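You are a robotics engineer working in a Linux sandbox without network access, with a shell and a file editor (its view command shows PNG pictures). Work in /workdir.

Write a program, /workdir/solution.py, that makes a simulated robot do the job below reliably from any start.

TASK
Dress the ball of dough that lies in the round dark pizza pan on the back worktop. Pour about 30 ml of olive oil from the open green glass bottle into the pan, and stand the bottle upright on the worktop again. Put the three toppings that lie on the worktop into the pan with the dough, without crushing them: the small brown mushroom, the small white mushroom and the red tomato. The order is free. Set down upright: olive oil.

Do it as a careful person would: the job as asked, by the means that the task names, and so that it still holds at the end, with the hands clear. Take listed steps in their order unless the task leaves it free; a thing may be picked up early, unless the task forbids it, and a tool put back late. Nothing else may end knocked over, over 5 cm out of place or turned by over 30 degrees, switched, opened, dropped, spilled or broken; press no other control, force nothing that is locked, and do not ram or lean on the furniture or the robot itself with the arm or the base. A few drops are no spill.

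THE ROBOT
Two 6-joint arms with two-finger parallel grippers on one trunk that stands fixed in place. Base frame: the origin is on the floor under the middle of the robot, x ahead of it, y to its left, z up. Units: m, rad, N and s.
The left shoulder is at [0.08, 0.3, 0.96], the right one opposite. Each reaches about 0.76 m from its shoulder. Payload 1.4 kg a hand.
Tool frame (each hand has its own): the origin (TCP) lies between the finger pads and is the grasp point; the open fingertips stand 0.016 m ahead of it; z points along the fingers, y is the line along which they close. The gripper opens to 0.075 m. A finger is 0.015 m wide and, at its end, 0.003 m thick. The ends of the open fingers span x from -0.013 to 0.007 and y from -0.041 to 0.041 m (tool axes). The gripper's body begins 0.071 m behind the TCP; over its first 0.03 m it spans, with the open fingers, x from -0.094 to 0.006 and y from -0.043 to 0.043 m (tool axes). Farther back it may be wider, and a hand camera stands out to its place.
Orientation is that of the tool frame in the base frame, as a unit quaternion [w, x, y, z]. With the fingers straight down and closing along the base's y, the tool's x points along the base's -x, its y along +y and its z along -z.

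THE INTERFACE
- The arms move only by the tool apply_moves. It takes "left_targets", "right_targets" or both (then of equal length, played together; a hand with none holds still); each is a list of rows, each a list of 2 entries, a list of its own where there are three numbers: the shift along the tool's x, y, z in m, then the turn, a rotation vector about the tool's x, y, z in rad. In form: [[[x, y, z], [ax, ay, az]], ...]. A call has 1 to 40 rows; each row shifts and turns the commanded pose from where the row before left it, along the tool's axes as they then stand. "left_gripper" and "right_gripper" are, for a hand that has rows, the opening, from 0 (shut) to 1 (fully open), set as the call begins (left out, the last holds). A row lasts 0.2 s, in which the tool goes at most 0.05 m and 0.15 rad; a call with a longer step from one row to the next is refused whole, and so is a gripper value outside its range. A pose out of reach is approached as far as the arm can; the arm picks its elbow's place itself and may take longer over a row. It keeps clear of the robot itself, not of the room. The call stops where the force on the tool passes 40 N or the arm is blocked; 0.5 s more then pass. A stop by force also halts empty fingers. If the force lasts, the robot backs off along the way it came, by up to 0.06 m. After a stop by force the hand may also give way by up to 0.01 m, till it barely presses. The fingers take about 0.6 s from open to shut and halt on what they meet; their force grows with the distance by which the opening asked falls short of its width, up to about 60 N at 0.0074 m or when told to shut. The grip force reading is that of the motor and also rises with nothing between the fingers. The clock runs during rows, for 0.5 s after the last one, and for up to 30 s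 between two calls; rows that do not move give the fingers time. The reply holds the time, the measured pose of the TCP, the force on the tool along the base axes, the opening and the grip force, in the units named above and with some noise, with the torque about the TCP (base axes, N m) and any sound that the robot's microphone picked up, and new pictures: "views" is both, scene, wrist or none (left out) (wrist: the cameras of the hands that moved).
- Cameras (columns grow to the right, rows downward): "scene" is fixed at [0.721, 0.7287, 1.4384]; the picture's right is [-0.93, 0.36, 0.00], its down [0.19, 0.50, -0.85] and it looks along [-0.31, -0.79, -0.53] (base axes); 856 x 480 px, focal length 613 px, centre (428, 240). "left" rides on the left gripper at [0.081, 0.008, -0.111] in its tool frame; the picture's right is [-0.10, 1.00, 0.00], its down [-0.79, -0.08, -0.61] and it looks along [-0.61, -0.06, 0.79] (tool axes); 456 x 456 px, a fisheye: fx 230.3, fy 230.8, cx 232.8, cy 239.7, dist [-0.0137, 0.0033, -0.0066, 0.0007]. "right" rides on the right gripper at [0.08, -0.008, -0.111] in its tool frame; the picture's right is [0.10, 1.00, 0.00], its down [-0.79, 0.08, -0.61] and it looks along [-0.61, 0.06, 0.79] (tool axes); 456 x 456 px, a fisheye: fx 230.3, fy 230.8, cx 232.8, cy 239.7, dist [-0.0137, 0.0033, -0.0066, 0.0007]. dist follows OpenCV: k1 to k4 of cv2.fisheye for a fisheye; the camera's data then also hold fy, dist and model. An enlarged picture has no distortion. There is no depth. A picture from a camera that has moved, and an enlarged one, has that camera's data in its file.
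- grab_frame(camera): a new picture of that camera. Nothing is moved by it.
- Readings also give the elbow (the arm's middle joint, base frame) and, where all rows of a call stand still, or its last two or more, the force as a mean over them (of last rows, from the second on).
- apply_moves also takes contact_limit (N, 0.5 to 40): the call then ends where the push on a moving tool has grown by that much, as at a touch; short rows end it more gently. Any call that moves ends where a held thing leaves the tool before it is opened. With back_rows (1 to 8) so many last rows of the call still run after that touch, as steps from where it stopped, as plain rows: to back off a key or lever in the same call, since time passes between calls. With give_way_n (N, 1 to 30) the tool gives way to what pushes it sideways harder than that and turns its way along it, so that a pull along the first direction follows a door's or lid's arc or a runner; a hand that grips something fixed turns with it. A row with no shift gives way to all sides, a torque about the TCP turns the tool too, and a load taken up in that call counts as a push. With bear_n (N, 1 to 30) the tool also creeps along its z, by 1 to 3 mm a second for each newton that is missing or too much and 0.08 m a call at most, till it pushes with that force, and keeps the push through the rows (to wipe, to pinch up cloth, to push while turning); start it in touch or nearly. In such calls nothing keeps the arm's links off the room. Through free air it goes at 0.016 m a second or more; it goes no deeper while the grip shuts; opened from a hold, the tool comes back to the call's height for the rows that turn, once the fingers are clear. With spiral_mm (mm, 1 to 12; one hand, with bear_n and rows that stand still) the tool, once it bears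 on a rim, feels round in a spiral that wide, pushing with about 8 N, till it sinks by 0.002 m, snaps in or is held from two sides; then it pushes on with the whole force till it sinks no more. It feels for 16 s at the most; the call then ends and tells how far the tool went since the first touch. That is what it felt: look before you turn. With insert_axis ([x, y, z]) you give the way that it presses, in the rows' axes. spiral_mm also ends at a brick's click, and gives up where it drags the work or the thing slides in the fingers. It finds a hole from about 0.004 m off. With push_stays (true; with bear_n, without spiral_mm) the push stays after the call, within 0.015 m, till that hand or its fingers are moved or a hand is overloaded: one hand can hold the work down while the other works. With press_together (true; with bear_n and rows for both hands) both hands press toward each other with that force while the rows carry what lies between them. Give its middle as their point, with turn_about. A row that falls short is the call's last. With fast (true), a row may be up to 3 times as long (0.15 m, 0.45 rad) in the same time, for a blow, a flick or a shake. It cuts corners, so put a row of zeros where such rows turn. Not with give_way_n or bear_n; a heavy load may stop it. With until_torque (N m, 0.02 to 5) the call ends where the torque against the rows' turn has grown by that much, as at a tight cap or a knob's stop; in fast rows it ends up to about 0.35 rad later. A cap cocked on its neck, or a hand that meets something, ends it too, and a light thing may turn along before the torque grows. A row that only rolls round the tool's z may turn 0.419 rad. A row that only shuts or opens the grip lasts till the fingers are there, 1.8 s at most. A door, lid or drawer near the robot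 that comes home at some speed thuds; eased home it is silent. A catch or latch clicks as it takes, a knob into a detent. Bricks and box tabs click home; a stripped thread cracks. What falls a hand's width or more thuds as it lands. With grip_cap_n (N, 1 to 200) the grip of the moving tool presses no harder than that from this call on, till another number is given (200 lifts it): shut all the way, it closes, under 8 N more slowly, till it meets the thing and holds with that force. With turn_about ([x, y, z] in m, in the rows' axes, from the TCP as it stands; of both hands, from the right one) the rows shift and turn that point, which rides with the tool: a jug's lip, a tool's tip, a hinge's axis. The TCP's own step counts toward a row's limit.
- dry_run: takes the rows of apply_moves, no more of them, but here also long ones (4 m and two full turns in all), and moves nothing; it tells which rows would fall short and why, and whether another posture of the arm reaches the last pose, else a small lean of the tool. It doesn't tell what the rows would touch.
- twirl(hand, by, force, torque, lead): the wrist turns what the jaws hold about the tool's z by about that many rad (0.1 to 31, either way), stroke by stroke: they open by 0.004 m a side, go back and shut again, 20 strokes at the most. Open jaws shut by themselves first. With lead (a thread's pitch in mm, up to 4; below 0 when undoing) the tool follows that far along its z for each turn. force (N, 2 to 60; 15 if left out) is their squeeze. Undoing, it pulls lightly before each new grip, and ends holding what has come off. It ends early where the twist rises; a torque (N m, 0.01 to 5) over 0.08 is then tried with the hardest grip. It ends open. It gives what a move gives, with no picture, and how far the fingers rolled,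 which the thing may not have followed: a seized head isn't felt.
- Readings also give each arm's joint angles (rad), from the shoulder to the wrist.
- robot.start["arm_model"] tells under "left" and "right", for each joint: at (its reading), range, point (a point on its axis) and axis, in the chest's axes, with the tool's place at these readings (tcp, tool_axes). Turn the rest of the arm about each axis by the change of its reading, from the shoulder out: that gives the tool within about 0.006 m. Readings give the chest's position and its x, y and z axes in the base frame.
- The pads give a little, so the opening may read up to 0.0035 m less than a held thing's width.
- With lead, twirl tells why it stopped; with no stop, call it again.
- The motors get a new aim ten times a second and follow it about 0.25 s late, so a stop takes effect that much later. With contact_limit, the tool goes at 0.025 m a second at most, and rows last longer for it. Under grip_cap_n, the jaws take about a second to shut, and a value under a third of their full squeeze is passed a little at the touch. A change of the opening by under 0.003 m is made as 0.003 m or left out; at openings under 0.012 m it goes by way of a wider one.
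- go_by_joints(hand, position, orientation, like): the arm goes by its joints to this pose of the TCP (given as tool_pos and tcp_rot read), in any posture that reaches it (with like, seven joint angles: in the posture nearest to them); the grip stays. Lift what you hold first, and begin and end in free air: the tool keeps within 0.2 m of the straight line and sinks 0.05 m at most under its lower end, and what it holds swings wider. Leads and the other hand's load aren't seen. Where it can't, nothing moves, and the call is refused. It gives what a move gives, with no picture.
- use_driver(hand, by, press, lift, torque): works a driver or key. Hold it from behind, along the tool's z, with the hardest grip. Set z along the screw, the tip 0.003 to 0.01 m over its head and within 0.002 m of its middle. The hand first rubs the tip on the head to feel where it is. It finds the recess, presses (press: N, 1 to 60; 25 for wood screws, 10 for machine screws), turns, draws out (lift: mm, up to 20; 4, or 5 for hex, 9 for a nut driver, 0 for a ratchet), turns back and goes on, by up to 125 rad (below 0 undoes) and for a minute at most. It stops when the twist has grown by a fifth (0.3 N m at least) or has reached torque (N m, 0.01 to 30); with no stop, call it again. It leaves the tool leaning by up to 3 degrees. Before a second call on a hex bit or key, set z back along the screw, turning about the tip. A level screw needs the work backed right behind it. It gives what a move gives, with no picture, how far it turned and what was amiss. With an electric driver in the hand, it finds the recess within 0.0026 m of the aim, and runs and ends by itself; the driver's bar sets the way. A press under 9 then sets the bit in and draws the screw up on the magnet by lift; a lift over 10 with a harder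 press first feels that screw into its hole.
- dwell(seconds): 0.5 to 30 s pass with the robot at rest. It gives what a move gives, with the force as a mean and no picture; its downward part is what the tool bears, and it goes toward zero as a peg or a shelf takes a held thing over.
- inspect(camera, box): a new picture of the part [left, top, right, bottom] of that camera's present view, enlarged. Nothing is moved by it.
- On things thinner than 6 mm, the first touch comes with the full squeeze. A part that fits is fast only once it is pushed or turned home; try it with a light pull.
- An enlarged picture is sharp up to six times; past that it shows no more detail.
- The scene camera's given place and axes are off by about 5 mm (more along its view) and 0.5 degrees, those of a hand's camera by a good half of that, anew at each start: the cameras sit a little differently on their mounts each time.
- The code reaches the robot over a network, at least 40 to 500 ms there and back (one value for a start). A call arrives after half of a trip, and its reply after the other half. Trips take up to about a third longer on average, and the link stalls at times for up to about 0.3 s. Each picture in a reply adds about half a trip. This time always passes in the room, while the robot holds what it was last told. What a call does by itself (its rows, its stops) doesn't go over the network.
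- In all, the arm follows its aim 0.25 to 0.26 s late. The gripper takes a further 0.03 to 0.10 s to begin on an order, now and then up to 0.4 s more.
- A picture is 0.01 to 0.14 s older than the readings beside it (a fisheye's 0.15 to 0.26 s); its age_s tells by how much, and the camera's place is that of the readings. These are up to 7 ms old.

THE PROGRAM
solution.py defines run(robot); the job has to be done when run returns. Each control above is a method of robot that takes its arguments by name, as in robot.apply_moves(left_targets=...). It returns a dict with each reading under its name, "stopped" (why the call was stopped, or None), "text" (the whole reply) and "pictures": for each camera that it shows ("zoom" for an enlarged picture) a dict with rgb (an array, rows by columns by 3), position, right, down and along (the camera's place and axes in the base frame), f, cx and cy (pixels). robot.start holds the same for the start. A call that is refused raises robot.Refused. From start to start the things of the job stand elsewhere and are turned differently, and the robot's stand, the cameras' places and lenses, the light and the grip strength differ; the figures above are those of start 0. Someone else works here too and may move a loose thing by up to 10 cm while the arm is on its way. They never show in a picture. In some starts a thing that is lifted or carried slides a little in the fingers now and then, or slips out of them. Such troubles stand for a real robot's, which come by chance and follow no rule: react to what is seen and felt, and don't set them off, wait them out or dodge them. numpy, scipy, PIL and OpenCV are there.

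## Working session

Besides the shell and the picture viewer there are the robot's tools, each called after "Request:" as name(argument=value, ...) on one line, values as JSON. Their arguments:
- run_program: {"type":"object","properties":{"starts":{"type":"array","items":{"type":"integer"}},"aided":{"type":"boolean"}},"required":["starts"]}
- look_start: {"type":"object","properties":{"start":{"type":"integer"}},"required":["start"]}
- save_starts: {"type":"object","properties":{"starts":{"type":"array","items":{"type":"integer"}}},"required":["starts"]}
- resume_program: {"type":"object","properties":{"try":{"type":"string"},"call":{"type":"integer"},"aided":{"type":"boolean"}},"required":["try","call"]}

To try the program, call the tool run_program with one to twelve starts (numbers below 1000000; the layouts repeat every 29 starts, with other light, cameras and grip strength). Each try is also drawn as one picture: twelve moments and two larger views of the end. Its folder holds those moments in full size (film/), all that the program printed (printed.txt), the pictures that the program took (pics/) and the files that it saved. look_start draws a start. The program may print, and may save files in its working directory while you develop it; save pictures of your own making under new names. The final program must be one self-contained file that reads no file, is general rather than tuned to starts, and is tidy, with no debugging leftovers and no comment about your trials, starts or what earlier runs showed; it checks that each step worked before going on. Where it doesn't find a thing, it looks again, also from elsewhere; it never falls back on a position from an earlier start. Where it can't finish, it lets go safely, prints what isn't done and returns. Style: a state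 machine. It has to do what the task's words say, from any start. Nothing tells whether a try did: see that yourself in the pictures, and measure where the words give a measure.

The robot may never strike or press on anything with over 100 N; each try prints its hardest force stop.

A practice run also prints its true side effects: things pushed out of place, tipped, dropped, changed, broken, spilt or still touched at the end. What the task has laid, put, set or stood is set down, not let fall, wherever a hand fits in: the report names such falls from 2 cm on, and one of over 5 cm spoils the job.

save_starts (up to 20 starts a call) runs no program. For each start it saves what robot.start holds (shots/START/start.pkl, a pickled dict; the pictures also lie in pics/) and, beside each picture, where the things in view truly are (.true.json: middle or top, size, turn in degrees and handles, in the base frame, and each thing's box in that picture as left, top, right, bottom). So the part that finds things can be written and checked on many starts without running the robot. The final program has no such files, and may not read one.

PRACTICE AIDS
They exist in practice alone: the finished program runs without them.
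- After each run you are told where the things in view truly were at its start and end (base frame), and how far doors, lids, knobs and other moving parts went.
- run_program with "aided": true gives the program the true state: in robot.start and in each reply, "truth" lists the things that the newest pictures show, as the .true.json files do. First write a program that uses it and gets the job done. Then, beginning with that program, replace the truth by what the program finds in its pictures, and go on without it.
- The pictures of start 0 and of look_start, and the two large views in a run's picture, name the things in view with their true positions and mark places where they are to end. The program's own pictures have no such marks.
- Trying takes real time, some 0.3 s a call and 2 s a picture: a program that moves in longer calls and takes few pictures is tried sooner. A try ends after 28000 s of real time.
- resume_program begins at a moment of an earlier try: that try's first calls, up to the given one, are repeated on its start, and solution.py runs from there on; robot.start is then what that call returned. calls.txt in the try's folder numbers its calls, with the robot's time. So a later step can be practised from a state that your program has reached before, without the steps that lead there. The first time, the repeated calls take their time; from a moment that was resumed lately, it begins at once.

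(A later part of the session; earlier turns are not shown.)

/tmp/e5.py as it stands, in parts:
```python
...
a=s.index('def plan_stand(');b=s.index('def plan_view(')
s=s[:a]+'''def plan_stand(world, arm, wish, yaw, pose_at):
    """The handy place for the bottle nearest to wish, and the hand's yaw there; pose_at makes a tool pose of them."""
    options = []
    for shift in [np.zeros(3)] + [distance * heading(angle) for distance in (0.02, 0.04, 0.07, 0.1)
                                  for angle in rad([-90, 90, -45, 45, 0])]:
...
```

Request:
run_program(starts=[225,226,227,228,229,230,231,232,233,234,235,236])

```text
start 225: the program ran to its end; ended at 345 s after 266 calls; force stops 0; side effects: none; picture: runs/034_start225/film.png
truly, at the start (base frame, m): olive oil bottle middle [0.458, 0.34, 0.919], turned 73.0 degrees; pizza pan middle [0.52, 0.0, 0.831], turned -90.0 degrees; back counter worktop top [0.598, -0.305, 0.82], turned -90.0 degrees; mushroom middle [0.421, 0.248, 0.842], turned 73.0 degrees; mushroom middle [0.395, -0.296, 0.842], turned 7.0 degrees; tomato middle [0.575, -0.302, 0.846], turned 128.0 degrees; mixer bowl middle [0.53, 0.617, 0.936], turned -90.0 degrees; stand mixer beater middle [0.53, 0.635, 0.951], turned to 0.0 degrees (shut 0.0, open 180.0); lid middle [0.55, 0.4, 0.828], turned -90.0 degrees; top left back counter drawer middle [0.538, 0.484, 0.709], slid to 0.0 (shut 0.0, open 0.455); dough ball middle [0.52, 0.0, 0.844]; stand mixer middle [0.6, 0.635, 0.932], turned -90.0 degrees; second left back counter drawer middle [0.538, 0.484, 0.581], slid to 0.0 (shut 0.0, open 0.455); stand mixer head middle [0.611, 0.635, 1.106], turned to -0.0 degrees (shut 0.0, open 50.0); caper jar middle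 [0.707, 0.39, 0.886], turned -140.0 degrees; lid middle [0.707, 0.39, 0.949], turned -140.0 degrees
truly, at the end (base frame, m): olive oil bottle middle [0.461, 0.336, 0.919], turned 73.0 degrees; pizza pan middle [0.52, 0.0, 0.831], turned -90.0 degrees; back counter worktop top [0.598, -0.305, 0.82], turned -90.0 degrees; mushroom middle [0.477, 0.093, 0.846], turned -5.0 degrees; mushroom middle [0.468, -0.083, 0.846], turned 34.0 degrees; tomato middle [0.419, 0.006, 0.85], turned 147.0 degrees; pepper mill head middle [0.623, 0.241, 0.943], turned to 0.0 degrees (shut 0.0, open 360.0); lid middle [0.55, 0.4, 0.828], turned -90.0 degrees; pepper mill middle [0.623, 0.241, 0.871], turned -90.0 degrees
truly, parts that move: stand mixer beater turns from 0 (shut) to 180 (open) degrees: 0 at the start, 0 to 0 on the way, 0 at the end; top left back counter drawer slides from 0 (shut) to 455 (open) mm: 0 at the start, 0 to 0 on the way, 0 at the end; second left back counter drawer slides from 0 (shut) to 455 (open) mm: 0 at the start, 0 to 0 on the way, 0 at the end; stand mixer head turns from 0 (shut) to 50 (open) degrees: -0 at the start, -0 to 0.1 on the way, 0.1 at the end; pepper mill head turns from 0 (shut) to 360 (open) degrees: 0 at the start, 0 to 0 on the way, 0 at the end; middle back counter cupboard door turns from 0 (shut) to 94 (open) degrees: 0 at the start, 0 to 0 on the way, 0 at the end; stand mixer speed dial turns from 0 (shut) to 120 (open) degrees: 0 at the start, 0 to 0 on the way, 0 at the end; left back counter cupboard door turns from 0 (shut) to 94 (open) degrees: 0 at the start, 0 to 0 on the way, 0 at the end
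Done, with about 29 ml of oil.

start 226: the program ran to its end; ended at 395 s after 287 calls; force stops 0; side effects: none; picture: runs/034_start226/film.png
truly, at the start (base frame, m): olive oil bottle middle [0.532, 0.287, 0.919], turned 154.0 degrees; pizza pan middle [0.52, 0.0, 0.831], turned -90.0 degrees; back counter worktop top [0.598, -0.305, 0.82], turned -90.0 degrees; mushroom middle [0.403, 0.246, 0.842], turned 137.0 degrees; mushroom middle [0.437, -0.344, 0.842], turned -33.0 degrees; tomato middle [0.582, -0.337, 0.846], turned 88.0 degrees; pepper mill middle [0.623, 0.241, 0.871], turned -90.0 degrees; pepper mill head middle [0.623, 0.241, 0.943], turned to 0.0 degrees (shut 0.0, open 360.0); dough ball middle [0.52, 0.0, 0.844]; top left back counter drawer middle [0.538, 0.484, 0.709], slid to 0.0 (shut 0.0, open 0.455); mixer bowl middle [0.53, 0.617, 0.936], turned -90.0 degrees; stand mixer beater middle [0.53, 0.635, 0.951], turned to 0.0 degrees (shut 0.0, open 180.0); caper jar middle [0.707, 0.39, 0.886], turned -140.0 degrees; lid middle [0.707, 0.39, 0.949], turned -140.0 degrees; second left back counter drawer middle [0.538, 0.484, 0.581], slid to 0.0 (shut 0.0, open 0.455); middle back counter cupboard door middle [0.347, -0.403, 0.47], turned to 0.0 degrees (shut 0.0, open 94.0)
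truly, at the end (base frame, m): olive oil bottle middle [0.538, 0.285, 0.919], turned 162.0 degrees; pizza pan middle [0.52, 0.0, 0.831], turned -90.0 degrees; back counter worktop top [0.598, -0.305, 0.82], turned -90.0 degrees; mushroom middle [0.497, 0.094, 0.846], turned 121.0 degrees; mushroom middle [0.455, -0.091, 0.844], turned 33.0 degrees; tomato middle [0.423, 0.004, 0.847], turned -136.0 degrees; pepper mill head middle [0.623, 0.241, 0.943], turned to 0.0 degrees (shut 0.0, open 360.0); lid middle [0.55, 0.4, 0.828], turned -90.0 degrees; pepper mill middle [0.623, 0.241, 0.871], turned -90.0 degrees
truly, parts that move: pepper mill head turns from 0 (shut) to 360 (open) degrees: 0 at the start, 0 to 0 on the way, 0 at the end; top left back counter drawer slides from 0 (shut) to 455 (open) mm: 0 at the start, 0 to 0 on the way, 0 at the end; stand mixer beater turns from 0 (shut) to 180 (open) degrees: 0 at the start, 0 to 0 on the way, 0 at the end; second left back counter drawer slides from 0 (shut) to 455 (open) mm: 0 at the start, 0 to 0 on the way, 0 at the end; middle back counter cupboard door turns from 0 (shut) to 94 (open) degrees: 0 at the start, 0 to 0 on the way, 0 at the end; stand mixer speed dial turns from 0 (shut) to 120 (open) degrees: 0 at the start, 0 to 0 on the way, 0 at the end; stand mixer head turns from 0 (shut) to 50 (open) degrees: -0 at the start, -0 to -0 on the way, -0 at the end; left back counter cupboard door turns from 0 (shut) to 94 (open) degrees: 0 at the start, 0 to 0 on the way, 0 at the end
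place_topping: stopped in row 14 (right hand): the held thing left the tool; the commanded pose is now the measured one
Done, with about 30 ml of oil.

start 227: the program ran to its end; ended at 315 s after 255 calls; force stops 0; side effects: none; picture: runs/034_start227/film.png
truly, at the start (base frame, m): olive oil bottle middle [0.572, 0.175, 0.919], turned 163.0 degrees; pizza pan middle [0.57, -0.05, 0.831], turned -90.0 degrees; back counter worktop top [0.648, -0.355, 0.82], turned -90.0 degrees; mushroom middle [0.437, 0.228, 0.842], turned 60.0 degrees; mushroom middle [0.421, -0.319, 0.842], turned 72.0 degrees; tomato middle [0.635, -0.28, 0.846], turned 169.0 degrees; lid middle [0.6, 0.35, 0.828], turned -90.0 degrees; top left back counter drawer middle [0.588, 0.434, 0.709], slid to 0.0 (shut 0.0, open 0.455); pepper mill middle [0.673, 0.191, 0.871], turned -90.0 degrees; pepper mill head middle [0.673, 0.191, 0.943], turned to 0.0 degrees (shut 0.0, open 360.0); dough ball middle [0.57, -0.05, 0.844]; mixer bowl middle [0.58, 0.567, 0.936], turned -90.0 degrees; stand mixer beater middle [0.58, 0.585, 0.951], turned to 0.0 degrees (shut 0.0, open 180.0); caper jar middle [0.757, 0.34, 0.886], turned -140.0 degrees; lid middle [0.757, 0.34, 0.949], turned -140.0 degrees; second left back counter drawer middle [0.588, 0.434, 0.581], slid to 0.0 (shut 0.0, open 0.455)
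truly, at the end (base frame, m): olive oil bottle middle [0.572, 0.172, 0.919], turned 167.0 degrees; pizza pan middle [0.57, -0.05, 0.831], turned -90.0 degrees; back counter worktop top [0.648, -0.355, 0.82], turned -90.0 degrees; mushroom middle [0.521, 0.033, 0.846], turned 40.0 degrees; mushroom middle [0.522, -0.139, 0.846], turned 92.0 degrees; tomato middle [0.469, -0.084, 0.85], turned -169.0 degrees; pepper mill head middle [0.673, 0.191, 0.943], turned to 0.0 degrees (shut 0.0, open 360.0); lid middle [0.6, 0.35, 0.828], turned -90.0 degrees; stand mixer beater middle [0.58, 0.585, 0.951], turned to 0.0 degrees (shut 0.0, open 180.0)
truly, parts that move: top left back counter drawer slides from 0 (shut) to 455 (open) mm: 0 at the start, 0 to 0 on the way, 0 at the end; pepper mill head turns from 0 (shut) to 360 (open) degrees: 0 at the start, 0 to 0 on the way, 0 at the end; stand mixer beater turns from 0 (shut) to 180 (open) degrees: 0 at the start, 0 to 0 on the way, 0 at the end; second left back counter drawer slides from 0 (shut) to 455 (open) mm: 0 at the start, 0 to 0 on the way, 0 at the end; middle back counter cupboard door turns from 0 (shut) to 94 (open) degrees: 0 at the start, 0 to 0 on the way, 0 at the end; stand mixer speed dial turns from 0 (shut) to 120 (open) degrees: 0 at the start, 0 to 0 on the way, 0 at the end; stand mixer head turns from 0 (shut) to 50 (open) degrees: -0 at the start, -0 to -0 on the way, -0 at the end; left back counter cupboard door turns from 0 (shut) to 94 (open) degrees: 0 at the start, 0 to 0 on the way, 0 at the end
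place_topping: stopped in row 17 (right hand): the held thing left the tool; the commanded pose is now the measured one
Done, with about 31 ml of oil.

start 228: the program ran to its end; ended at 382 s after 246 calls; force stops 0; side effects: none; picture: runs/034_start228/film.png
truly, at the start (base frame, m): olive oil bottle middle [0.546, 0.355, 0.919], turned 88.0 degrees; pizza pan middle [0.62, 0.0, 0.831], turned -90.0 degrees; back counter worktop top [0.698, -0.305, 0.82], turned -90.0 degrees; mushroom middle [0.514, 0.265, 0.842], turned -162.0 degrees; mushroom middle [0.487, -0.344, 0.842], turned -54.0 degrees; tomato middle [0.762, -0.252, 0.846], turned -174.0 degrees; mixer bowl middle [0.63, 0.617, 0.936], turned -90.0 degrees; stand mixer beater middle [0.63, 0.635, 0.951], turned to 0.0 degrees (shut 0.0, open 180.0); lid middle [0.65, 0.4, 0.828], turned -90.0 degrees; top left back counter drawer middle [0.638, 0.484, 0.709], slid to 0.0 (shut 0.0, open 0.455); dough ball middle [0.62, 0.0, 0.844]; middle back counter cupboard door middle [0.447, -0.403, 0.47], turned to 0.0 degrees (shut 0.0, open 94.0); stand mixer middle [0.7, 0.635, 0.932], turned -90.0 degrees; second left back counter drawer middle [0.638, 0.484, 0.581], slid to 0.0 (shut 0.0, open 0.455); stand mixer head middle [0.711, 0.635, 1.106], turned to -0.0 degrees (shut 0.0, open 50.0)
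truly, at the end (base frame, m): olive oil bottle middle [0.543, 0.354, 0.919], turned 83.0 degrees; pizza pan middle [0.62, 0.0, 0.831], turned -90.0 degrees; back counter worktop top [0.698, -0.305, 0.82], turned -90.0 degrees; mushroom middle [0.57, 0.083, 0.846], turned 122.0 degrees; mushroom middle [0.577, -0.093, 0.846], turned -29.0 degrees; tomato middle [0.519, -0.003, 0.85], turned -144.0 degrees
truly, parts that move: stand mixer beater turns from 0 (shut) to 180 (open) degrees: 0 at the start, 0 to 0 on the way, 0 at the end; top left back counter drawer slides from 0 (shut) to 455 (open) mm: 0 at the start, 0 to 0 on the way, 0 at the end; middle back counter cupboard door turns from 0 (shut) to 94 (open) degrees: 0 at the start, 0 to 0 on the way, 0 at the end; second left back counter drawer slides from 0 (shut) to 455 (open) mm: 0 at the start, 0 to 0 on the way, 0 at the end; stand mixer head turns from 0 (shut) to 50 (open) degrees: -0 at the start, -0 to -0 on the way, -0 at the end; pepper mill head turns from 0 (shut) to 360 (open) degrees: 0 at the start, 0 to 0 on the way, 0 at the end; stand mixer speed dial turns from 0 (shut) to 120 (open) degrees: 0 at the start, 0 to 0 on the way, 0 at the end; left back counter cupboard door turns from 0 (shut) to 94 (open) degrees: 0 at the start, 0 to 0 on the way, 0 at the end
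Done, with about 30 ml of oil.

start 229: the program ran to its end; ended at 368 s after 256 calls; force stops 0; side effects: none; picture: runs/034_start229/film.png
truly, at the start (base frame, m): olive oil bottle middle [0.399, 0.255, 0.919], turned -55.0 degrees; pizza pan middle [0.52, -0.05, 0.831], turned -90.0 degrees; back counter worktop top [0.598, -0.355, 0.82], turned -90.0 degrees; mushroom middle [0.495, 0.222, 0.842], turned -37.0 degrees; mushroom middle [0.335, -0.269, 0.842], turned 34.0 degrees; tomato middle [0.505, -0.342, 0.846], turned 1.0 degrees; lid middle [0.55, 0.35, 0.828], turned -90.0 degrees; pepper mill middle [0.623, 0.191, 0.871], turned -90.0 degrees; pepper mill head middle [0.623, 0.191, 0.943], turned to 0.0 degrees (shut 0.0, open 360.0); caper jar middle [0.707, 0.34, 0.886], turned -140.0 degrees; lid middle [0.707, 0.34, 0.949], turned -140.0 degrees; mixer bowl middle [0.53, 0.567, 0.936], turned -90.0 degrees; dough ball middle [0.52, -0.05, 0.844]; stand mixer middle [0.6, 0.585, 0.932], turned -90.0 degrees; stand mixer speed dial middle [0.685, 0.512, 1.108], turned to 0.0 degrees (shut 0.0, open 120.0); stand mixer head middle [0.611, 0.585, 1.106], turned to -0.0 degrees (shut 0.0, open 50.0)
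truly, at the end (base frame, m): olive oil bottle middle [0.397, 0.33, 0.919], turned -54.0 degrees; pizza pan middle [0.52, -0.05, 0.831], turned -90.0 degrees; back counter worktop top [0.598, -0.355, 0.82], turned -90.0 degrees; mushroom middle [0.47, 0.03, 0.846], turned -89.0 degrees; mushroom middle [0.476, -0.142, 0.846], turned 78.0 degrees; tomato middle [0.42, -0.054, 0.85], turned 44.0 degrees; pepper mill head middle [0.623, 0.191, 0.943], turned to 0.0 degrees (shut 0.0, open 360.0); lid middle [0.55, 0.35, 0.828], turned -90.0 degrees; dough ball middle [0.52, -0.05, 0.844]; stand mixer beater middle [0.53, 0.585, 0.951], turned to 0.0 degrees (shut 0.0, open 180.0); pepper mill middle [0.623, 0.191, 0.871], turned -90.0 degrees; mixer bowl middle [0.53, 0.567, 0.936], turned -90.0 degrees; stand mixer head middle [0.611, 0.585, 1.106], turned to -0.0 degrees (shut 0.0, open 50.0)
truly, parts that move: pepper mill head turns from 0 (shut) to 360 (open) degrees: 0 at the start, 0 to 0 on the way, 0 at the end; stand mixer speed dial turns from 0 (shut) to 120 (open) degrees: 0 at the start, 0 to 0 on the way, 0 at the end; stand mixer head turns from 0 (shut) to 50 (open) degrees: -0 at the start, -0 to -0 on the way, -0 at the end; stand mixer beater turns from 0 (shut) to 180 (open) degrees: 0 at the start, 0 to 0 on the way, 0 at the end; top left back counter drawer slides from 0 (shut) to 455 (open) mm: 0 at the start, 0 to 0 on the way, 0 at the end; second left back counter drawer slides from 0 (shut) to 455 (open) mm: 0 at the start, 0 to 0 on the way, 0 at the end; middle back counter cupboard door turns from 0 (shut) to 94 (open) degrees: 0 at the start, 0 to 0 on the way, 0 at the end; left back counter cupboard door turns from 0 (shut) to 94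 (open) degrees: 0 at the start, 0 to 0 on the way, 0 at the end
Done, with about 29 ml of oil.

start 230: the program ran to its end; ended at 417 s after 293 calls; force stops 0; side effects: none; picture: runs/034_start230/film.png
truly, at the start (base frame, m): olive oil bottle middle [0.501, 0.226, 0.919], turned 4.0 degrees; pizza pan middle [0.57, 0.0, 0.831], turned -90.0 degrees; back counter worktop top [0.648, -0.305, 0.82], turned -90.0 degrees; mushroom middle [0.48, 0.314, 0.842], turned 94.0 degrees; mushroom middle [0.458, -0.32, 0.842], turned -141.0 degrees; tomato middle [0.674, -0.347, 0.846], turned 105.0 degrees; lid middle [0.6, 0.4, 0.828], turned -90.0 degrees; dough ball middle [0.57, 0.0, 0.844]; pepper mill middle [0.673, 0.241, 0.871], turned -90.0 degrees; pepper mill head middle [0.673, 0.241, 0.943], turned to 0.0 degrees (shut 0.0, open 360.0); top left back counter drawer middle [0.588, 0.484, 0.709], slid to 0.0 (shut 0.0, open 0.455); middle back counter cupboard door middle [0.397, -0.403, 0.47], turned to 0.0 degrees (shut 0.0, open 94.0); mixer bowl middle [0.58, 0.617, 0.936], turned -90.0 degrees; stand mixer beater middle [0.58, 0.635, 0.951], turned to 0.0 degrees (shut 0.0, open 180.0)
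truly, at the end (base frame, m): olive oil bottle middle [0.502, 0.224, 0.919], turned 3.0 degrees; pizza pan middle [0.57, 0.0, 0.831], turned -90.0 degrees; back counter worktop top [0.648, -0.305, 0.82], turned -90.0 degrees; mushroom middle [0.521, 0.086, 0.846], turned 126.0 degrees; mushroom middle [0.521, -0.088, 0.846], turned -112.0 degrees; tomato middle [0.472, -0.001, 0.85], turned 126.0 degrees; pepper mill head middle [0.673, 0.241, 0.943], turned to 0.0 degrees (shut 0.0, open 360.0); lid middle [0.6, 0.4, 0.828], turned -90.0 degrees
truly, parts that move: pepper mill head turns from 0 (shut) to 360 (open) degrees: 0 at the start, 0 to 0 on the way, 0 at the end; top left back counter drawer slides from 0 (shut) to 455 (open) mm: 0 at the start, 0 to 0 on the way, 0 at the end; middle back counter cupboard door turns from 0 (shut) to 94 (open) degrees: 0 at the start, 0 to 0 on the way, 0 at the end; stand mixer beater turns from 0 (shut) to 180 (open) degrees: 0 at the start, 0 to 0 on the way, 0 at the end; second left back counter drawer slides from 0 (shut) to 455 (open) mm: 0 at the start, 0 to 0 on the way, 0 at the end; stand mixer speed dial turns from 0 (shut) to 120 (open) degrees: 0 at the start, 0 to 0 on the way, 0 at the end; left back counter cupboard door turns from 0 (shut) to 94 (open) degrees: 0 at the start, 0 to 0 on the way, 0 at the end
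take_bottle: stopped in row 8 (left hand): the held thing left the tool; the commanded pose is now the measured one
Done, with about 31 ml of oil.

start 231: the program ran to its end; ended at 352 s after 263 calls; force stops 0; side effects: none; picture: runs/034_start231/film.png
truly, at the start (base frame, m): olive oil bottle middle [0.528, 0.327, 0.919], turned -24.0 degrees; pizza pan middle [0.52, 0.0, 0.831], turned -90.0 degrees; back counter worktop top [0.598, -0.305, 0.82], turned -90.0 degrees; mushroom middle [0.387, 0.268, 0.842], turned 97.0 degrees; mushroom middle [0.397, -0.241, 0.842], turned -154.0 degrees; tomato middle [0.622, -0.319, 0.846], turned -50.0 degrees; mixer bowl middle [0.53, 0.617, 0.936], turned -90.0 degrees; stand mixer beater middle [0.53, 0.635, 0.951], turned to 0.0 degrees (shut 0.0, open 180.0); top left back counter drawer middle [0.538, 0.484, 0.709], slid to 0.0 (shut 0.0, open 0.455); dough ball middle [0.52, 0.0, 0.844]; stand mixer middle [0.6, 0.635, 0.932], turned -90.0 degrees; stand mixer head middle [0.611, 0.635, 1.106], turned to -0.0 degrees (shut 0.0, open 50.0); second left back counter drawer middle [0.538, 0.484, 0.581], slid to 0.0 (shut 0.0, open 0.455); caper jar middle [0.707, 0.39, 0.886], turned -140.0 degrees; lid middle [0.707, 0.39, 0.949], turned -140.0 degrees; pepper mill middle [0.623, 0.241, 0.871], turned -90.0 degrees
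truly, at the end (base frame, m): olive oil bottle middle [0.529, 0.317, 0.919], turned -25.0 degrees; pizza pan middle [0.52, 0.0, 0.831], turned -90.0 degrees; back counter worktop top [0.598, -0.305, 0.82], turned -90.0 degrees; mushroom middle [0.476, 0.088, 0.846], turned 76.0 degrees; mushroom middle [0.468, -0.085, 0.846], turned -137.0 degrees; tomato middle [0.421, 0.004, 0.85], turned -30.0 degrees; pepper mill head middle [0.623, 0.241, 0.943], turned to 0.0 degrees (shut 0.0, open 360.0); lid middle [0.55, 0.4, 0.828], turned -90.0 degrees; pepper mill middle [0.623, 0.241, 0.871], turned -90.0 degrees
truly, parts that move: stand mixer beater turns from 0 (shut) to 180 (open) degrees: 0 at the start, 0 to 0 on the way, 0 at the end; top left back counter drawer slides from 0 (shut) to 455 (open) mm: 0 at the start, 0 to 0 on the way, 0 at the end; stand mixer head turns from 0 (shut) to 50 (open) degrees: -0 at the start, -0 to 0.1 on the way, 0.1 at the end; second left back counter drawer slides from 0 (shut) to 455 (open) mm: 0 at the start, 0 to 0 on the way, 0 at the end; pepper mill head turns from 0 (shut) to 360 (open) degrees: 0 at the start, 0 to 0 on the way, 0 at the end; middle back counter cupboard door turns from 0 (shut) to 94 (open) degrees: 0 at the start, 0 to 0 on the way, 0 at the end; stand mixer speed dial turns from 0 (shut) to 120 (open) degrees: 0 at the start, 0 to 0 on the way, 0 at the end; left back counter cupboard door turns from 0 (shut) to 94 (open) degrees: 0 at the start, 0 to 0 on the way, 0 at the end
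Done, with about 30 ml of oil.

start 232: the program ran to its end; ended at 362 s after 266 calls; force stops 0; side effects: none; picture: runs/034_start232/film.png
truly, at the start (base frame, m): olive oil bottle middle [0.586, 0.326, 0.919], turned 132.0 degrees; pizza pan middle [0.67, 0.0, 0.831], turned -90.0 degrees; back counter worktop top [0.748, -0.305, 0.82], turned -90.0 degrees; mushroom middle [0.478, 0.275, 0.842], turned -149.0 degrees; mushroom middle [0.469, -0.258, 0.842], turned 11.0 degrees; tomato middle [0.638, -0.349, 0.846], turned 178.0 degrees; mixer bowl middle [0.68, 0.617, 0.936], turned -90.0 degrees; stand mixer beater middle [0.68, 0.635, 0.951], turned to 0.0 degrees (shut 0.0, open 180.0); lid middle [0.7, 0.4, 0.828], turned -90.0 degrees; top left back counter drawer middle [0.688, 0.484, 0.709], slid to 0.0 (shut 0.0, open 0.455); dough ball middle [0.67, 0.0, 0.844]; middle back counter cupboard door middle [0.497, -0.403, 0.47], turned to 0.0 degrees (shut 0.0, open 94.0)
truly, at the end (base frame, m): olive oil bottle middle [0.584, 0.324, 0.919], turned 132.0 degrees; pizza pan middle [0.67, 0.0, 0.831], turned -90.0 degrees; back counter worktop top [0.748, -0.305, 0.82], turned -90.0 degrees; mushroom middle [0.645, 0.094, 0.846], turned 179.0 degrees; mushroom middle [0.602, -0.073, 0.846], turned 32.0 degrees; tomato middle [0.571, 0.024, 0.85], turned -164.0 degrees
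truly, parts that move: stand mixer beater turns from 0 (shut) to 180 (open) degrees: 0 at the start, 0 to 0 on the way, 0 at the end; top left back counter drawer slides from 0 (shut) to 455 (open) mm: 0 at the start, 0 to 0 on the way, 0 at the end; middle back counter cupboard door turns from 0 (shut) to 94 (open) degrees: 0 at the start, 0 to 0 on the way, 0 at the end; pepper mill head turns from 0 (shut) to 360 (open) degrees: 0 at the start, 0 to 0 on the way, 0 at the end; stand mixer head turns from 0 (shut) to 50 (open) degrees: -0 at the start, -0 to -0 on the way, -0 at the end; stand mixer speed dial turns from 0 (shut) to 120 (open) degrees: 0 at the start, 0 to 0 on the way, 0 at the end; left back counter cupboard door turns from 0 (shut) to 94 (open) degrees: 0 at the start, 0 to 0 on the way, 0 at the end; second left back counter drawer slides from 0 (shut) to 455 (open) mm: 0 at the start, 0 to 0 on the way, 0 at the end
Done, with about 29 ml of oil.

start 233: the program ran to its end; ended at 314 s after 263 calls; force stops 0; side effects: none; picture: runs/034_start233/film.png
truly, at the start (base frame, m): olive oil bottle middle [0.515, 0.298, 0.919], turned -30.0 degrees; pizza pan middle [0.57, 0.0, 0.831], turned -90.0 degrees; back counter worktop top [0.648, -0.305, 0.82], turned -90.0 degrees; mushroom middle [0.377, 0.205, 0.842], turned -88.0 degrees; mushroom middle [0.537, -0.291, 0.842], turned -98.0 degrees; tomato middle [0.668, -0.317, 0.846], turned -20.0 degrees; lid middle [0.6, 0.4, 0.828], turned -90.0 degrees; dough ball middle [0.57, 0.0, 0.844]; pepper mill middle [0.673, 0.241, 0.871], turned -90.0 degrees; pepper mill head middle [0.673, 0.241, 0.943], turned to 0.0 degrees (shut 0.0, open 360.0); top left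 back counter drawer middle [0.588, 0.484, 0.709], slid to 0.0 (shut 0.0, open 0.455); middle back counter cupboard door middle [0.397, -0.403, 0.47], turned to 0.0 degrees (shut 0.0, open 94.0); mixer bowl middle [0.58, 0.617, 0.936], turned -90.0 degrees; stand mixer beater middle [0.58, 0.635, 0.951], turned to 0.0 degrees (shut 0.0, open 180.0)
truly, at the end (base frame, m): olive oil bottle middle [0.519, 0.292, 0.919], turned -31.0 degrees; pizza pan middle [0.57, 0.0, 0.831], turned -90.0 degrees; back counter worktop top [0.648, -0.305, 0.82], turned -90.0 degrees; mushroom middle [0.526, 0.088, 0.846], turned -95.0 degrees; mushroom middle [0.522, -0.092, 0.846], turned -76.0 degrees; tomato middle [0.471, -0.003, 0.85], turned 16.0 degrees; pepper mill head middle [0.673, 0.241, 0.943], turned to 0.0 degrees (shut 0.0, open 360.0); lid middle [0.6, 0.4, 0.828], turned -90.0 degrees
truly, parts that move: pepper mill head turns from 0 (shut) to 360 (open) degrees: 0 at the start, 0 to 0 on the way, 0 at the end; top left back counter drawer slides from 0 (shut) to 455 (open) mm: 0 at the start, 0 to 0 on the way, 0 at the end; middle back counter cupboard door turns from 0 (shut) to 94 (open) degrees: 0 at the start, 0 to 0 on the way, 0 at the end; stand mixer beater turns from 0 (shut) to 180 (open) degrees: 0 at the start, 0 to 0 on the way, 0 at the end; stand mixer speed dial turns from 0 (shut) to 120 (open) degrees: 0 at the start, 0 to 0 on the way, 0 at the end; stand mixer head turns from 0 (shut) to 50 (open) degrees: -0 at the start, -0 to -0 on the way, -0 at the end; left back counter cupboard door turns from 0 (shut) to 94 (open) degrees: 0 at the start, 0 to 0 on the way, 0 at the end; second left back counter drawer slides from 0 (shut) to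 455 (open) mm: 0 at the start, 0 to 0 on the way, 0 at the end
Done, with about 29 ml of oil.

start 234: the program ran to its end; ended at 316 s after 259 calls; force stops 0; side effects: none; picture: runs/034_start234/film.png
truly, at the start (base frame, m): olive oil bottle middle [0.641, 0.248, 0.919], turned -116.0 degrees; pizza pan middle [0.67, 0.0, 0.831], turned -90.0 degrees; back counter worktop top [0.748, -0.305, 0.82], turned -90.0 degrees; mushroom middle [0.504, 0.272, 0.842], turned 157.0 degrees; mushroom middle [0.49, -0.307, 0.842], turned -89.0 degrees; tomato middle [0.61, -0.322, 0.846], turned 177.0 degrees; lid middle [0.7, 0.4, 0.828], turned -90.0 degrees; pepper mill middle [0.773, 0.241, 0.871], turned -90.0 degrees; pepper mill head middle [0.773, 0.241, 0.943], turned to 0.0 degrees (shut 0.0, open 360.0); top left back counter drawer middle [0.688, 0.484, 0.709], slid to 0.0 (shut 0.0, open 0.455); dough ball middle [0.67, 0.0, 0.844]; mixer bowl middle [0.68, 0.617, 0.936], turned -90.0 degrees; middle back counter cupboard door middle [0.497, -0.403, 0.47], turned to 0.0 degrees (shut 0.0, open 94.0); stand mixer beater middle [0.68, 0.635, 0.951], turned to 0.0 degrees (shut 0.0, open 180.0)
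truly, at the end (base frame, m): olive oil bottle middle [0.641, 0.248, 0.919], turned -117.0 degrees; pizza pan middle [0.67, 0.0, 0.831], turned -90.0 degrees; back counter worktop top [0.748, -0.305, 0.82], turned -90.0 degrees; mushroom middle [0.623, 0.085, 0.846], turned 140.0 degrees; mushroom middle [0.622, -0.087, 0.846], turned -67.0 degrees; tomato middle [0.568, -0.003, 0.85], turned -151.0 degrees
truly, parts that move: pepper mill head turns from 0 (shut) to 360 (open) degrees: 0 at the start, 0 to 0 on the way, 0 at the end; top left back counter drawer slides from 0 (shut) to 455 (open) mm: 0 at the start, 0 to 0 on the way, 0 at the end; middle back counter cupboard door turns from 0 (shut) to 94 (open) degrees: 0 at the start, 0 to 0 on the way, 0 at the end; stand mixer beater turns from 0 (shut) to 180 (open) degrees: 0 at the start, 0 to 0 on the way, 0 at the end; stand mixer speed dial turns from 0 (shut) to 120 (open) degrees: 0 at the start, 0 to 0 on the way, 0 at the end; stand mixer head turns from 0 (shut) to 50 (open) degrees: -0 at the start, -0 to -0 on the way, -0 at the end; second left back counter drawer slides from 0 (shut) to 455 (open) mm: 0 at the start, 0 to 0 on the way, 0 at the end; left back counter cupboard door turns from 0 (shut) to 94 (open) degrees: 0 at the start, 0 to 0 on the way, 0 at the end
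Done, with about 29 ml of oil.

start 235: the program ran to its end; ended at 338 s after 261 calls; force stops 0; side effects: none; picture: runs/034_start235/film.png
truly, at the start (base frame, m): olive oil bottle middle [0.568, 0.371, 0.919], turned 144.0 degrees; pizza pan middle [0.62, 0.0, 0.831], turned -90.0 degrees; back counter worktop top [0.698, -0.305, 0.82], turned -90.0 degrees; mushroom middle [0.492, 0.262, 0.842], turned 75.0 degrees; mushroom middle [0.486, -0.262, 0.842], turned -57.0 degrees; tomato middle [0.614, -0.272, 0.846], turned 91.0 degrees; mixer bowl middle [0.63, 0.617, 0.936], turned -90.0 degrees; stand mixer beater middle [0.63, 0.635, 0.951], turned to 0.0 degrees (shut 0.0, open 180.0); lid middle [0.65, 0.4, 0.828], turned -90.0 degrees; top left back counter drawer middle [0.638, 0.484, 0.709], slid to 0.0 (shut 0.0, open 0.455); dough ball middle [0.62, 0.0, 0.844]; middle back counter cupboard door middle [0.447, -0.403, 0.47], turned to 0.0 degrees (shut 0.0, open 94.0); stand mixer middle [0.7, 0.635, 0.932], turned -90.0 degrees; second left back counter drawer middle [0.638, 0.484, 0.581], slid to 0.0 (shut 0.0, open 0.455)
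truly, at the end (base frame, m): olive oil bottle middle [0.566, 0.372, 0.919], turned 144.0 degrees; pizza pan middle [0.62, 0.0, 0.831], turned -90.0 degrees; back counter worktop top [0.698, -0.305, 0.82], turned -90.0 degrees; mushroom middle [0.575, 0.09, 0.846], turned 27.0 degrees; mushroom middle [0.57, -0.09, 0.846], turned -40.0 degrees; tomato middle [0.521, 0.001, 0.85], turned 121.0 degrees
truly, parts that move: stand mixer beater turns from 0 (shut) to 180 (open) degrees: 0 at the start, 0 to 0 on the way, 0 at the end; top left back counter drawer slides from 0 (shut) to 455 (open) mm: 0 at the start, 0 to 0 on the way, 0 at the end; middle back counter cupboard door turns from 0 (shut) to 94 (open) degrees: 0 at the start, 0 to 0 on the way, 0 at the end; second left back counter drawer slides from 0 (shut) to 455 (open) mm: 0 at the start, 0 to 0 on the way, 0 at the end; pepper mill head turns from 0 (shut) to 360 (open) degrees: 0 at the start, 0 to 0 on the way, 0 at the end; stand mixer head turns from 0 (shut) to 50 (open) degrees: -0 at the start, -0 to -0 on the way, -0 at the end; stand mixer speed dial turns from 0 (shut) to 120 (open) degrees: 0 at the start, 0 to 0 on the way, 0 at the end; left back counter cupboard door turns from 0 (shut) to 94 (open) degrees: 0 at the start, 0 to 0 on the way, 0 at the end
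Done, with about 33 ml of oil.

start 236: the program ran to its end; ended at 292 s after 245 calls; force stops 0; side effects: none; picture: runs/034_start236/film.png
truly, at the start (base frame, m): olive oil bottle middle [0.494, 0.416, 0.919], turned 118.0 degrees; pizza pan middle [0.57, 0.05, 0.831], turned -90.0 degrees; back counter worktop top [0.648, -0.255, 0.82], turned -90.0 degrees; mushroom middle [0.423, 0.292, 0.842], turned -155.0 degrees; mushroom middle [0.489, -0.274, 0.842], turned -33.0 degrees; tomato middle [0.598, -0.274, 0.846], turned 73.0 degrees; mixer bowl middle [0.58, 0.667, 0.936], turned -90.0 degrees; stand mixer beater middle [0.58, 0.685, 0.951], turned to 0.0 degrees (shut 0.0, open 180.0); lid middle [0.6, 0.45, 0.828], turned -90.0 degrees; top left back counter drawer middle [0.588, 0.534, 0.709], slid to 0.0 (shut 0.0, open 0.455); dough ball middle [0.57, 0.05, 0.844]; stand mixer middle [0.65, 0.685, 0.932], turned -90.0 degrees; second left back counter drawer middle [0.588, 0.534, 0.581], slid to 0.0 (shut 0.0, open 0.455); middle back counter cupboard door middle [0.397, -0.353, 0.47], turned to 0.0 degrees (shut 0.0, open 94.0); stand mixer head middle [0.661, 0.685, 1.106], turned to -0.0 degrees (shut 0.0, open 50.0); pepper mill middle [0.673, 0.291, 0.871], turned -90.0 degrees
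truly, at the end (base frame, m): olive oil bottle middle [0.494, 0.417, 0.919], turned 120.0 degrees; pizza pan middle [0.57, 0.05, 0.831], turned -90.0 degrees; back counter worktop top [0.648, -0.255, 0.82], turned -90.0 degrees; mushroom middle [0.521, 0.138, 0.846], turned -173.0 degrees; mushroom middle [0.525, -0.041, 0.846], turned -6.0 degrees; tomato middle [0.471, 0.046, 0.85], turned 90.0 degrees; pepper mill head middle [0.673, 0.291, 0.943], turned to 0.0 degrees (shut 0.0, open 360.0)
truly, parts that move: stand mixer beater turns from 0 (shut) to 180 (open) degrees: 0 at the start, 0 to 0 on the way, 0 at the end; top left back counter drawer slides from 0 (shut) to 455 (open) mm: 0 at the start, 0 to 0 on the way, 0 at the end; second left back counter drawer slides from 0 (shut) to 455 (open) mm: 0 at the start, 0 to 0 on the way, 0 at the end; middle back counter cupboard door turns from 0 (shut) to 94 (open) degrees: 0 at the start, 0 to 0 on the way, 0 at the end; stand mixer head turns from 0 (shut) to 50 (open) degrees: -0 at the start, -0 to -0 on the way, -0 at the end; pepper mill head turns from 0 (shut) to 360 (open) degrees: 0 at the start, 0 to 0 on the way, 0 at the end; stand mixer speed dial turns from 0 (shut) to 120 (open) degrees: 0 at the start, 0 to 0 on the way, 0 at the end; left back counter cupboard door turns from 0 (shut) to 94 (open) degrees: 0 at the start, 0 to 0 on the way, 0 at the end
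Done, with about 29 ml of oil.
```

View /workdir/runs/034_start226/film.png

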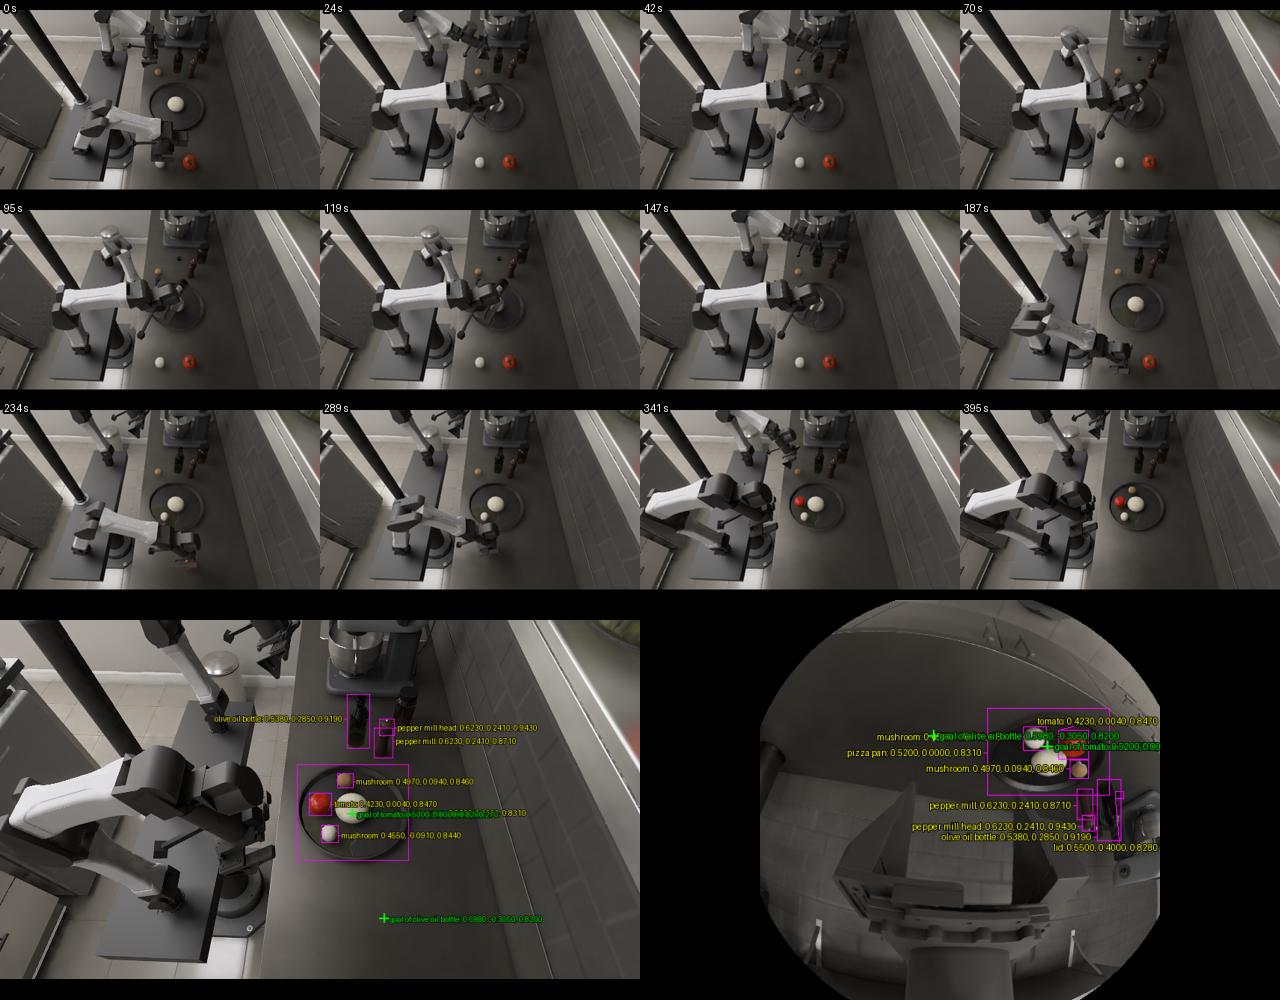

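View /workdir/runs/034_start227/film.png

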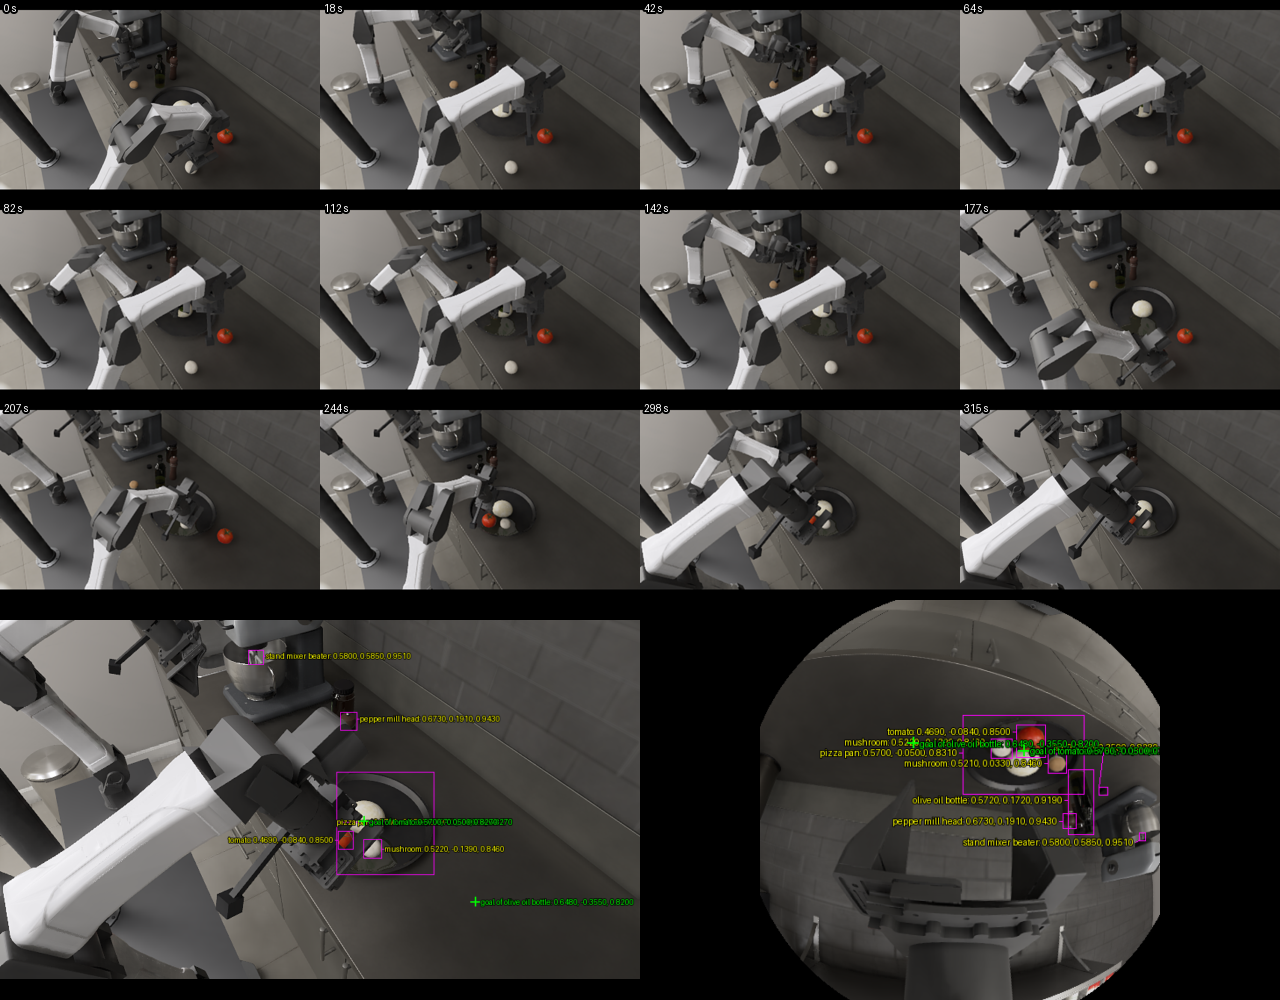

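View /workdir/runs/034_start230/film.png

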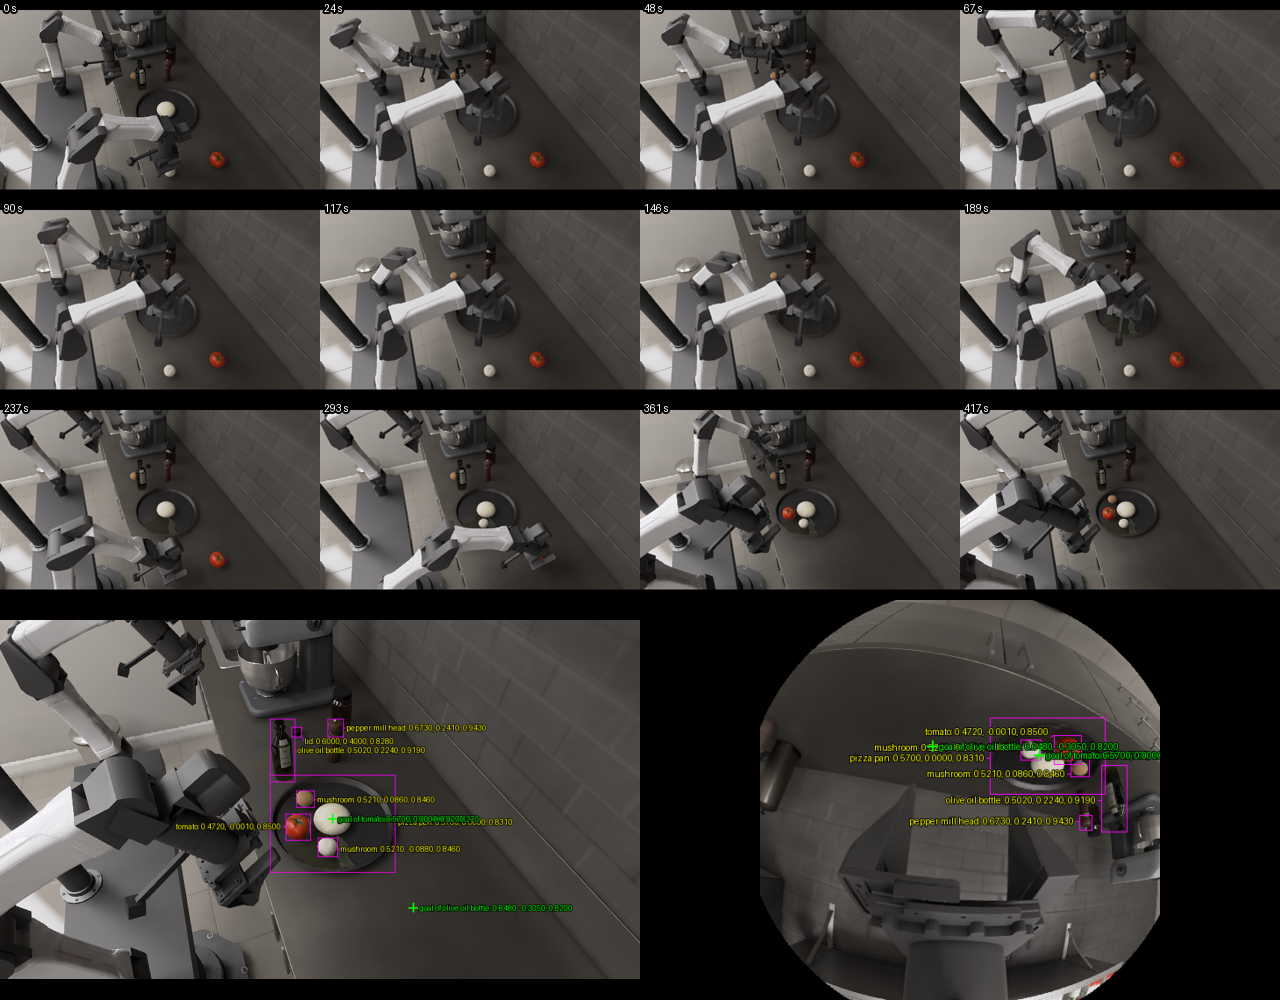

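```bash
cd /workdir; for r in 226 227 230; do grep -v -E "^[0-9]+ [0-9.]+ s [a-z_]+$" runs/034_start$r/calls.txt; ls runs/034_start$r/pics/*.png | xargs -n1 basename | grep -v zoom | tr '\n' ' '; echo; done
```

```text
000_left.png 000_right.png 000_scene.png 005_left.png 007_right.png 008_scene.png 013_left.png 017_left.png 024_left.png 029_left.png 037_left.png 039_right.png 046_left.png 049_right.png 054_right.png 133_left.png 138_left.png 152_left.png 158_right.png 164_right.png 171_right.png 177_right.png 180_right.png 183_left.png 189_right.png 197_right.png 202_right.png 208_right.png 213_right.png 220_right.png 228_left.png 230_right.png 231_scene.png 234_right.png 240_right.png 247_right.png 255_right.png 258_right.png 260_left.png 269_right.png 278_right.png 283_left.png 289_left.png 293_left.png 299_left.png 302_left.png 304_right.png 310_left.png 318_left.png 321_left.png 323_right.png 324_scene.png 
000_left.png 000_right.png 000_scene.png 005_left.png 007_right.png 008_scene.png 013_left.png 017_left.png 024_left.png 029_left.png 036_left.png 038_right.png 045_left.png 048_right.png 053_right.png 137_left.png 142_left.png 156_left.png 162_right.png 168_right.png 173_right.png 179_right.png 182_right.png 184_left.png 191_right.png 199_right.png 203_right.png 210_right.png 214_right.png 222_right.png 230_left.png 232_right.png 233_scene.png 236_left.png 245_left.png 254_left.png 260_left.png 263_left.png 265_right.png 274_left.png 281_left.png 284_left.png 287_right.png 288_scene.png 
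000_left.png 000_right.png 000_scene.png 005_left.png 007_right.png 008_scene.png 013_left.png 017_left.png 024_left.png 029_left.png 042_left.png 045_right.png 046_scene.png 051_left.png 055_left.png 062_left.png 067_left.png 075_left.png 077_right.png 084_left.png 087_right.png 092_right.png 170_left.png 179_left.png 190_left.png 196_right.png 202_right.png 209_right.png 215_right.png 218_right.png 220_left.png 229_right.png 236_right.png 241_right.png 250_right.png 254_right.png 262_right.png 265_right.png 267_left.png 276_right.png 286_right.png 290_left.png 297_left.png 301_left.png 306_left.png 311_left.png 313_right.png 319_left.png 327_left.png 330_left.png 332_right.png 333_scene.png 
```

```bash
cd /workdir; python - <<'E'
import cv2,numpy as np,glob
sets=[('034_start226',[213,220,230,247,255,258,269]),('034_start227',[210,214,222,232])]
for r in ('034_start225','034_start228','034_start230'):
    print(r,[f[-13:-10] for f in sorted(glob.glob(f'runs/{r}/pics/*right.png'))])
ims=[]
for r,ks in sets:
    for k in ks:
        im=cv2.imread(f'runs/{r}/pics/{k:03d}_right.png');im=(255*(im/255)**.7).astype(np.uint8);cv2.putText(im,f'{r[9:]}:{k}',(4,16),0,.6,(0,255,255));ims.append(im)
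r='034_start230'
for k in (254,262,265,276):
    im=cv2.imread(f'runs/{r}/pics/{k:03d}_right.png');im=(255*(im/255)**.7).astype(np.uint8);cv2.putText(im,f'{r[9:]}:{k}',(4,16),0,.6,(0,255,255));ims.append(im)
ims=[cv2.resize(i,(380,380)) for i in ims]
while len(ims)%5:ims.append(0*ims[0])
cv2.imwrite('view/a.png',np.vstack([np.hstack(ims[k:k+5]) for k in range(0,len(ims),5)]))
E
sed -n 183,200p runs/034_start226/calls.txt;echo; sed -n 183,202p runs/034_start227/calls.txt
```

```text
034_start225 ['000', '008', '039', '049', '054', '178', '182', '187', '192', '196', '204', '212', '217', '223', '229', '236', '240', '248', '256', '282', '302']
034_start228 ['000', '008', '040', '051', '059', '153', '159', '166', '172', '175', '184', '192', '197', '203', '208', '217', '220', '231', '239', '265', '284']
034_start230 ['000', '007', '045', '077', '087', '092', '196', '202', '209', '215', '218', '229', '236', '241', '250', '254', '262', '265', '276', '286', '313', '332']
183 246.8 s grab_frame
184 250.3 s apply_moves
185 252.4 s apply_moves
186 253.6 s dwell
187 254.8 s apply_moves
188 256.0 s dwell
189 257.3 s dwell
190 257.6 s grab_frame
191 263.1 s apply_moves
192 264.4 s dwell
193 266.1 s apply_moves
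194 268.5 s apply_moves
195 271.2 s apply_moves
196 272.4 s dwell
197 272.7 s grab_frame
198 274.2 s dwell
199 274.4 s grab_frame
200 274.8 s grab_frame

183 223.4 s grab_frame
184 225.2 s apply_moves
185 226.2 s dwell
186 227.3 s dwell
187 227.4 s grab_frame
188 230.6 s apply_moves
189 232.6 s apply_moves
190 233.8 s dwell
191 234.8 s apply_moves
192 235.8 s dwell
193 237.0 s dwell
194 237.1 s grab_frame
195 242.5 s apply_moves
196 243.6 s dwell
197 245.2 s apply_moves
198 247.4 s apply_moves
199 250.5 s apply_moves
200 251.6 s dwell
201 251.7 s grab_frame
202 252.8 s dwell
```

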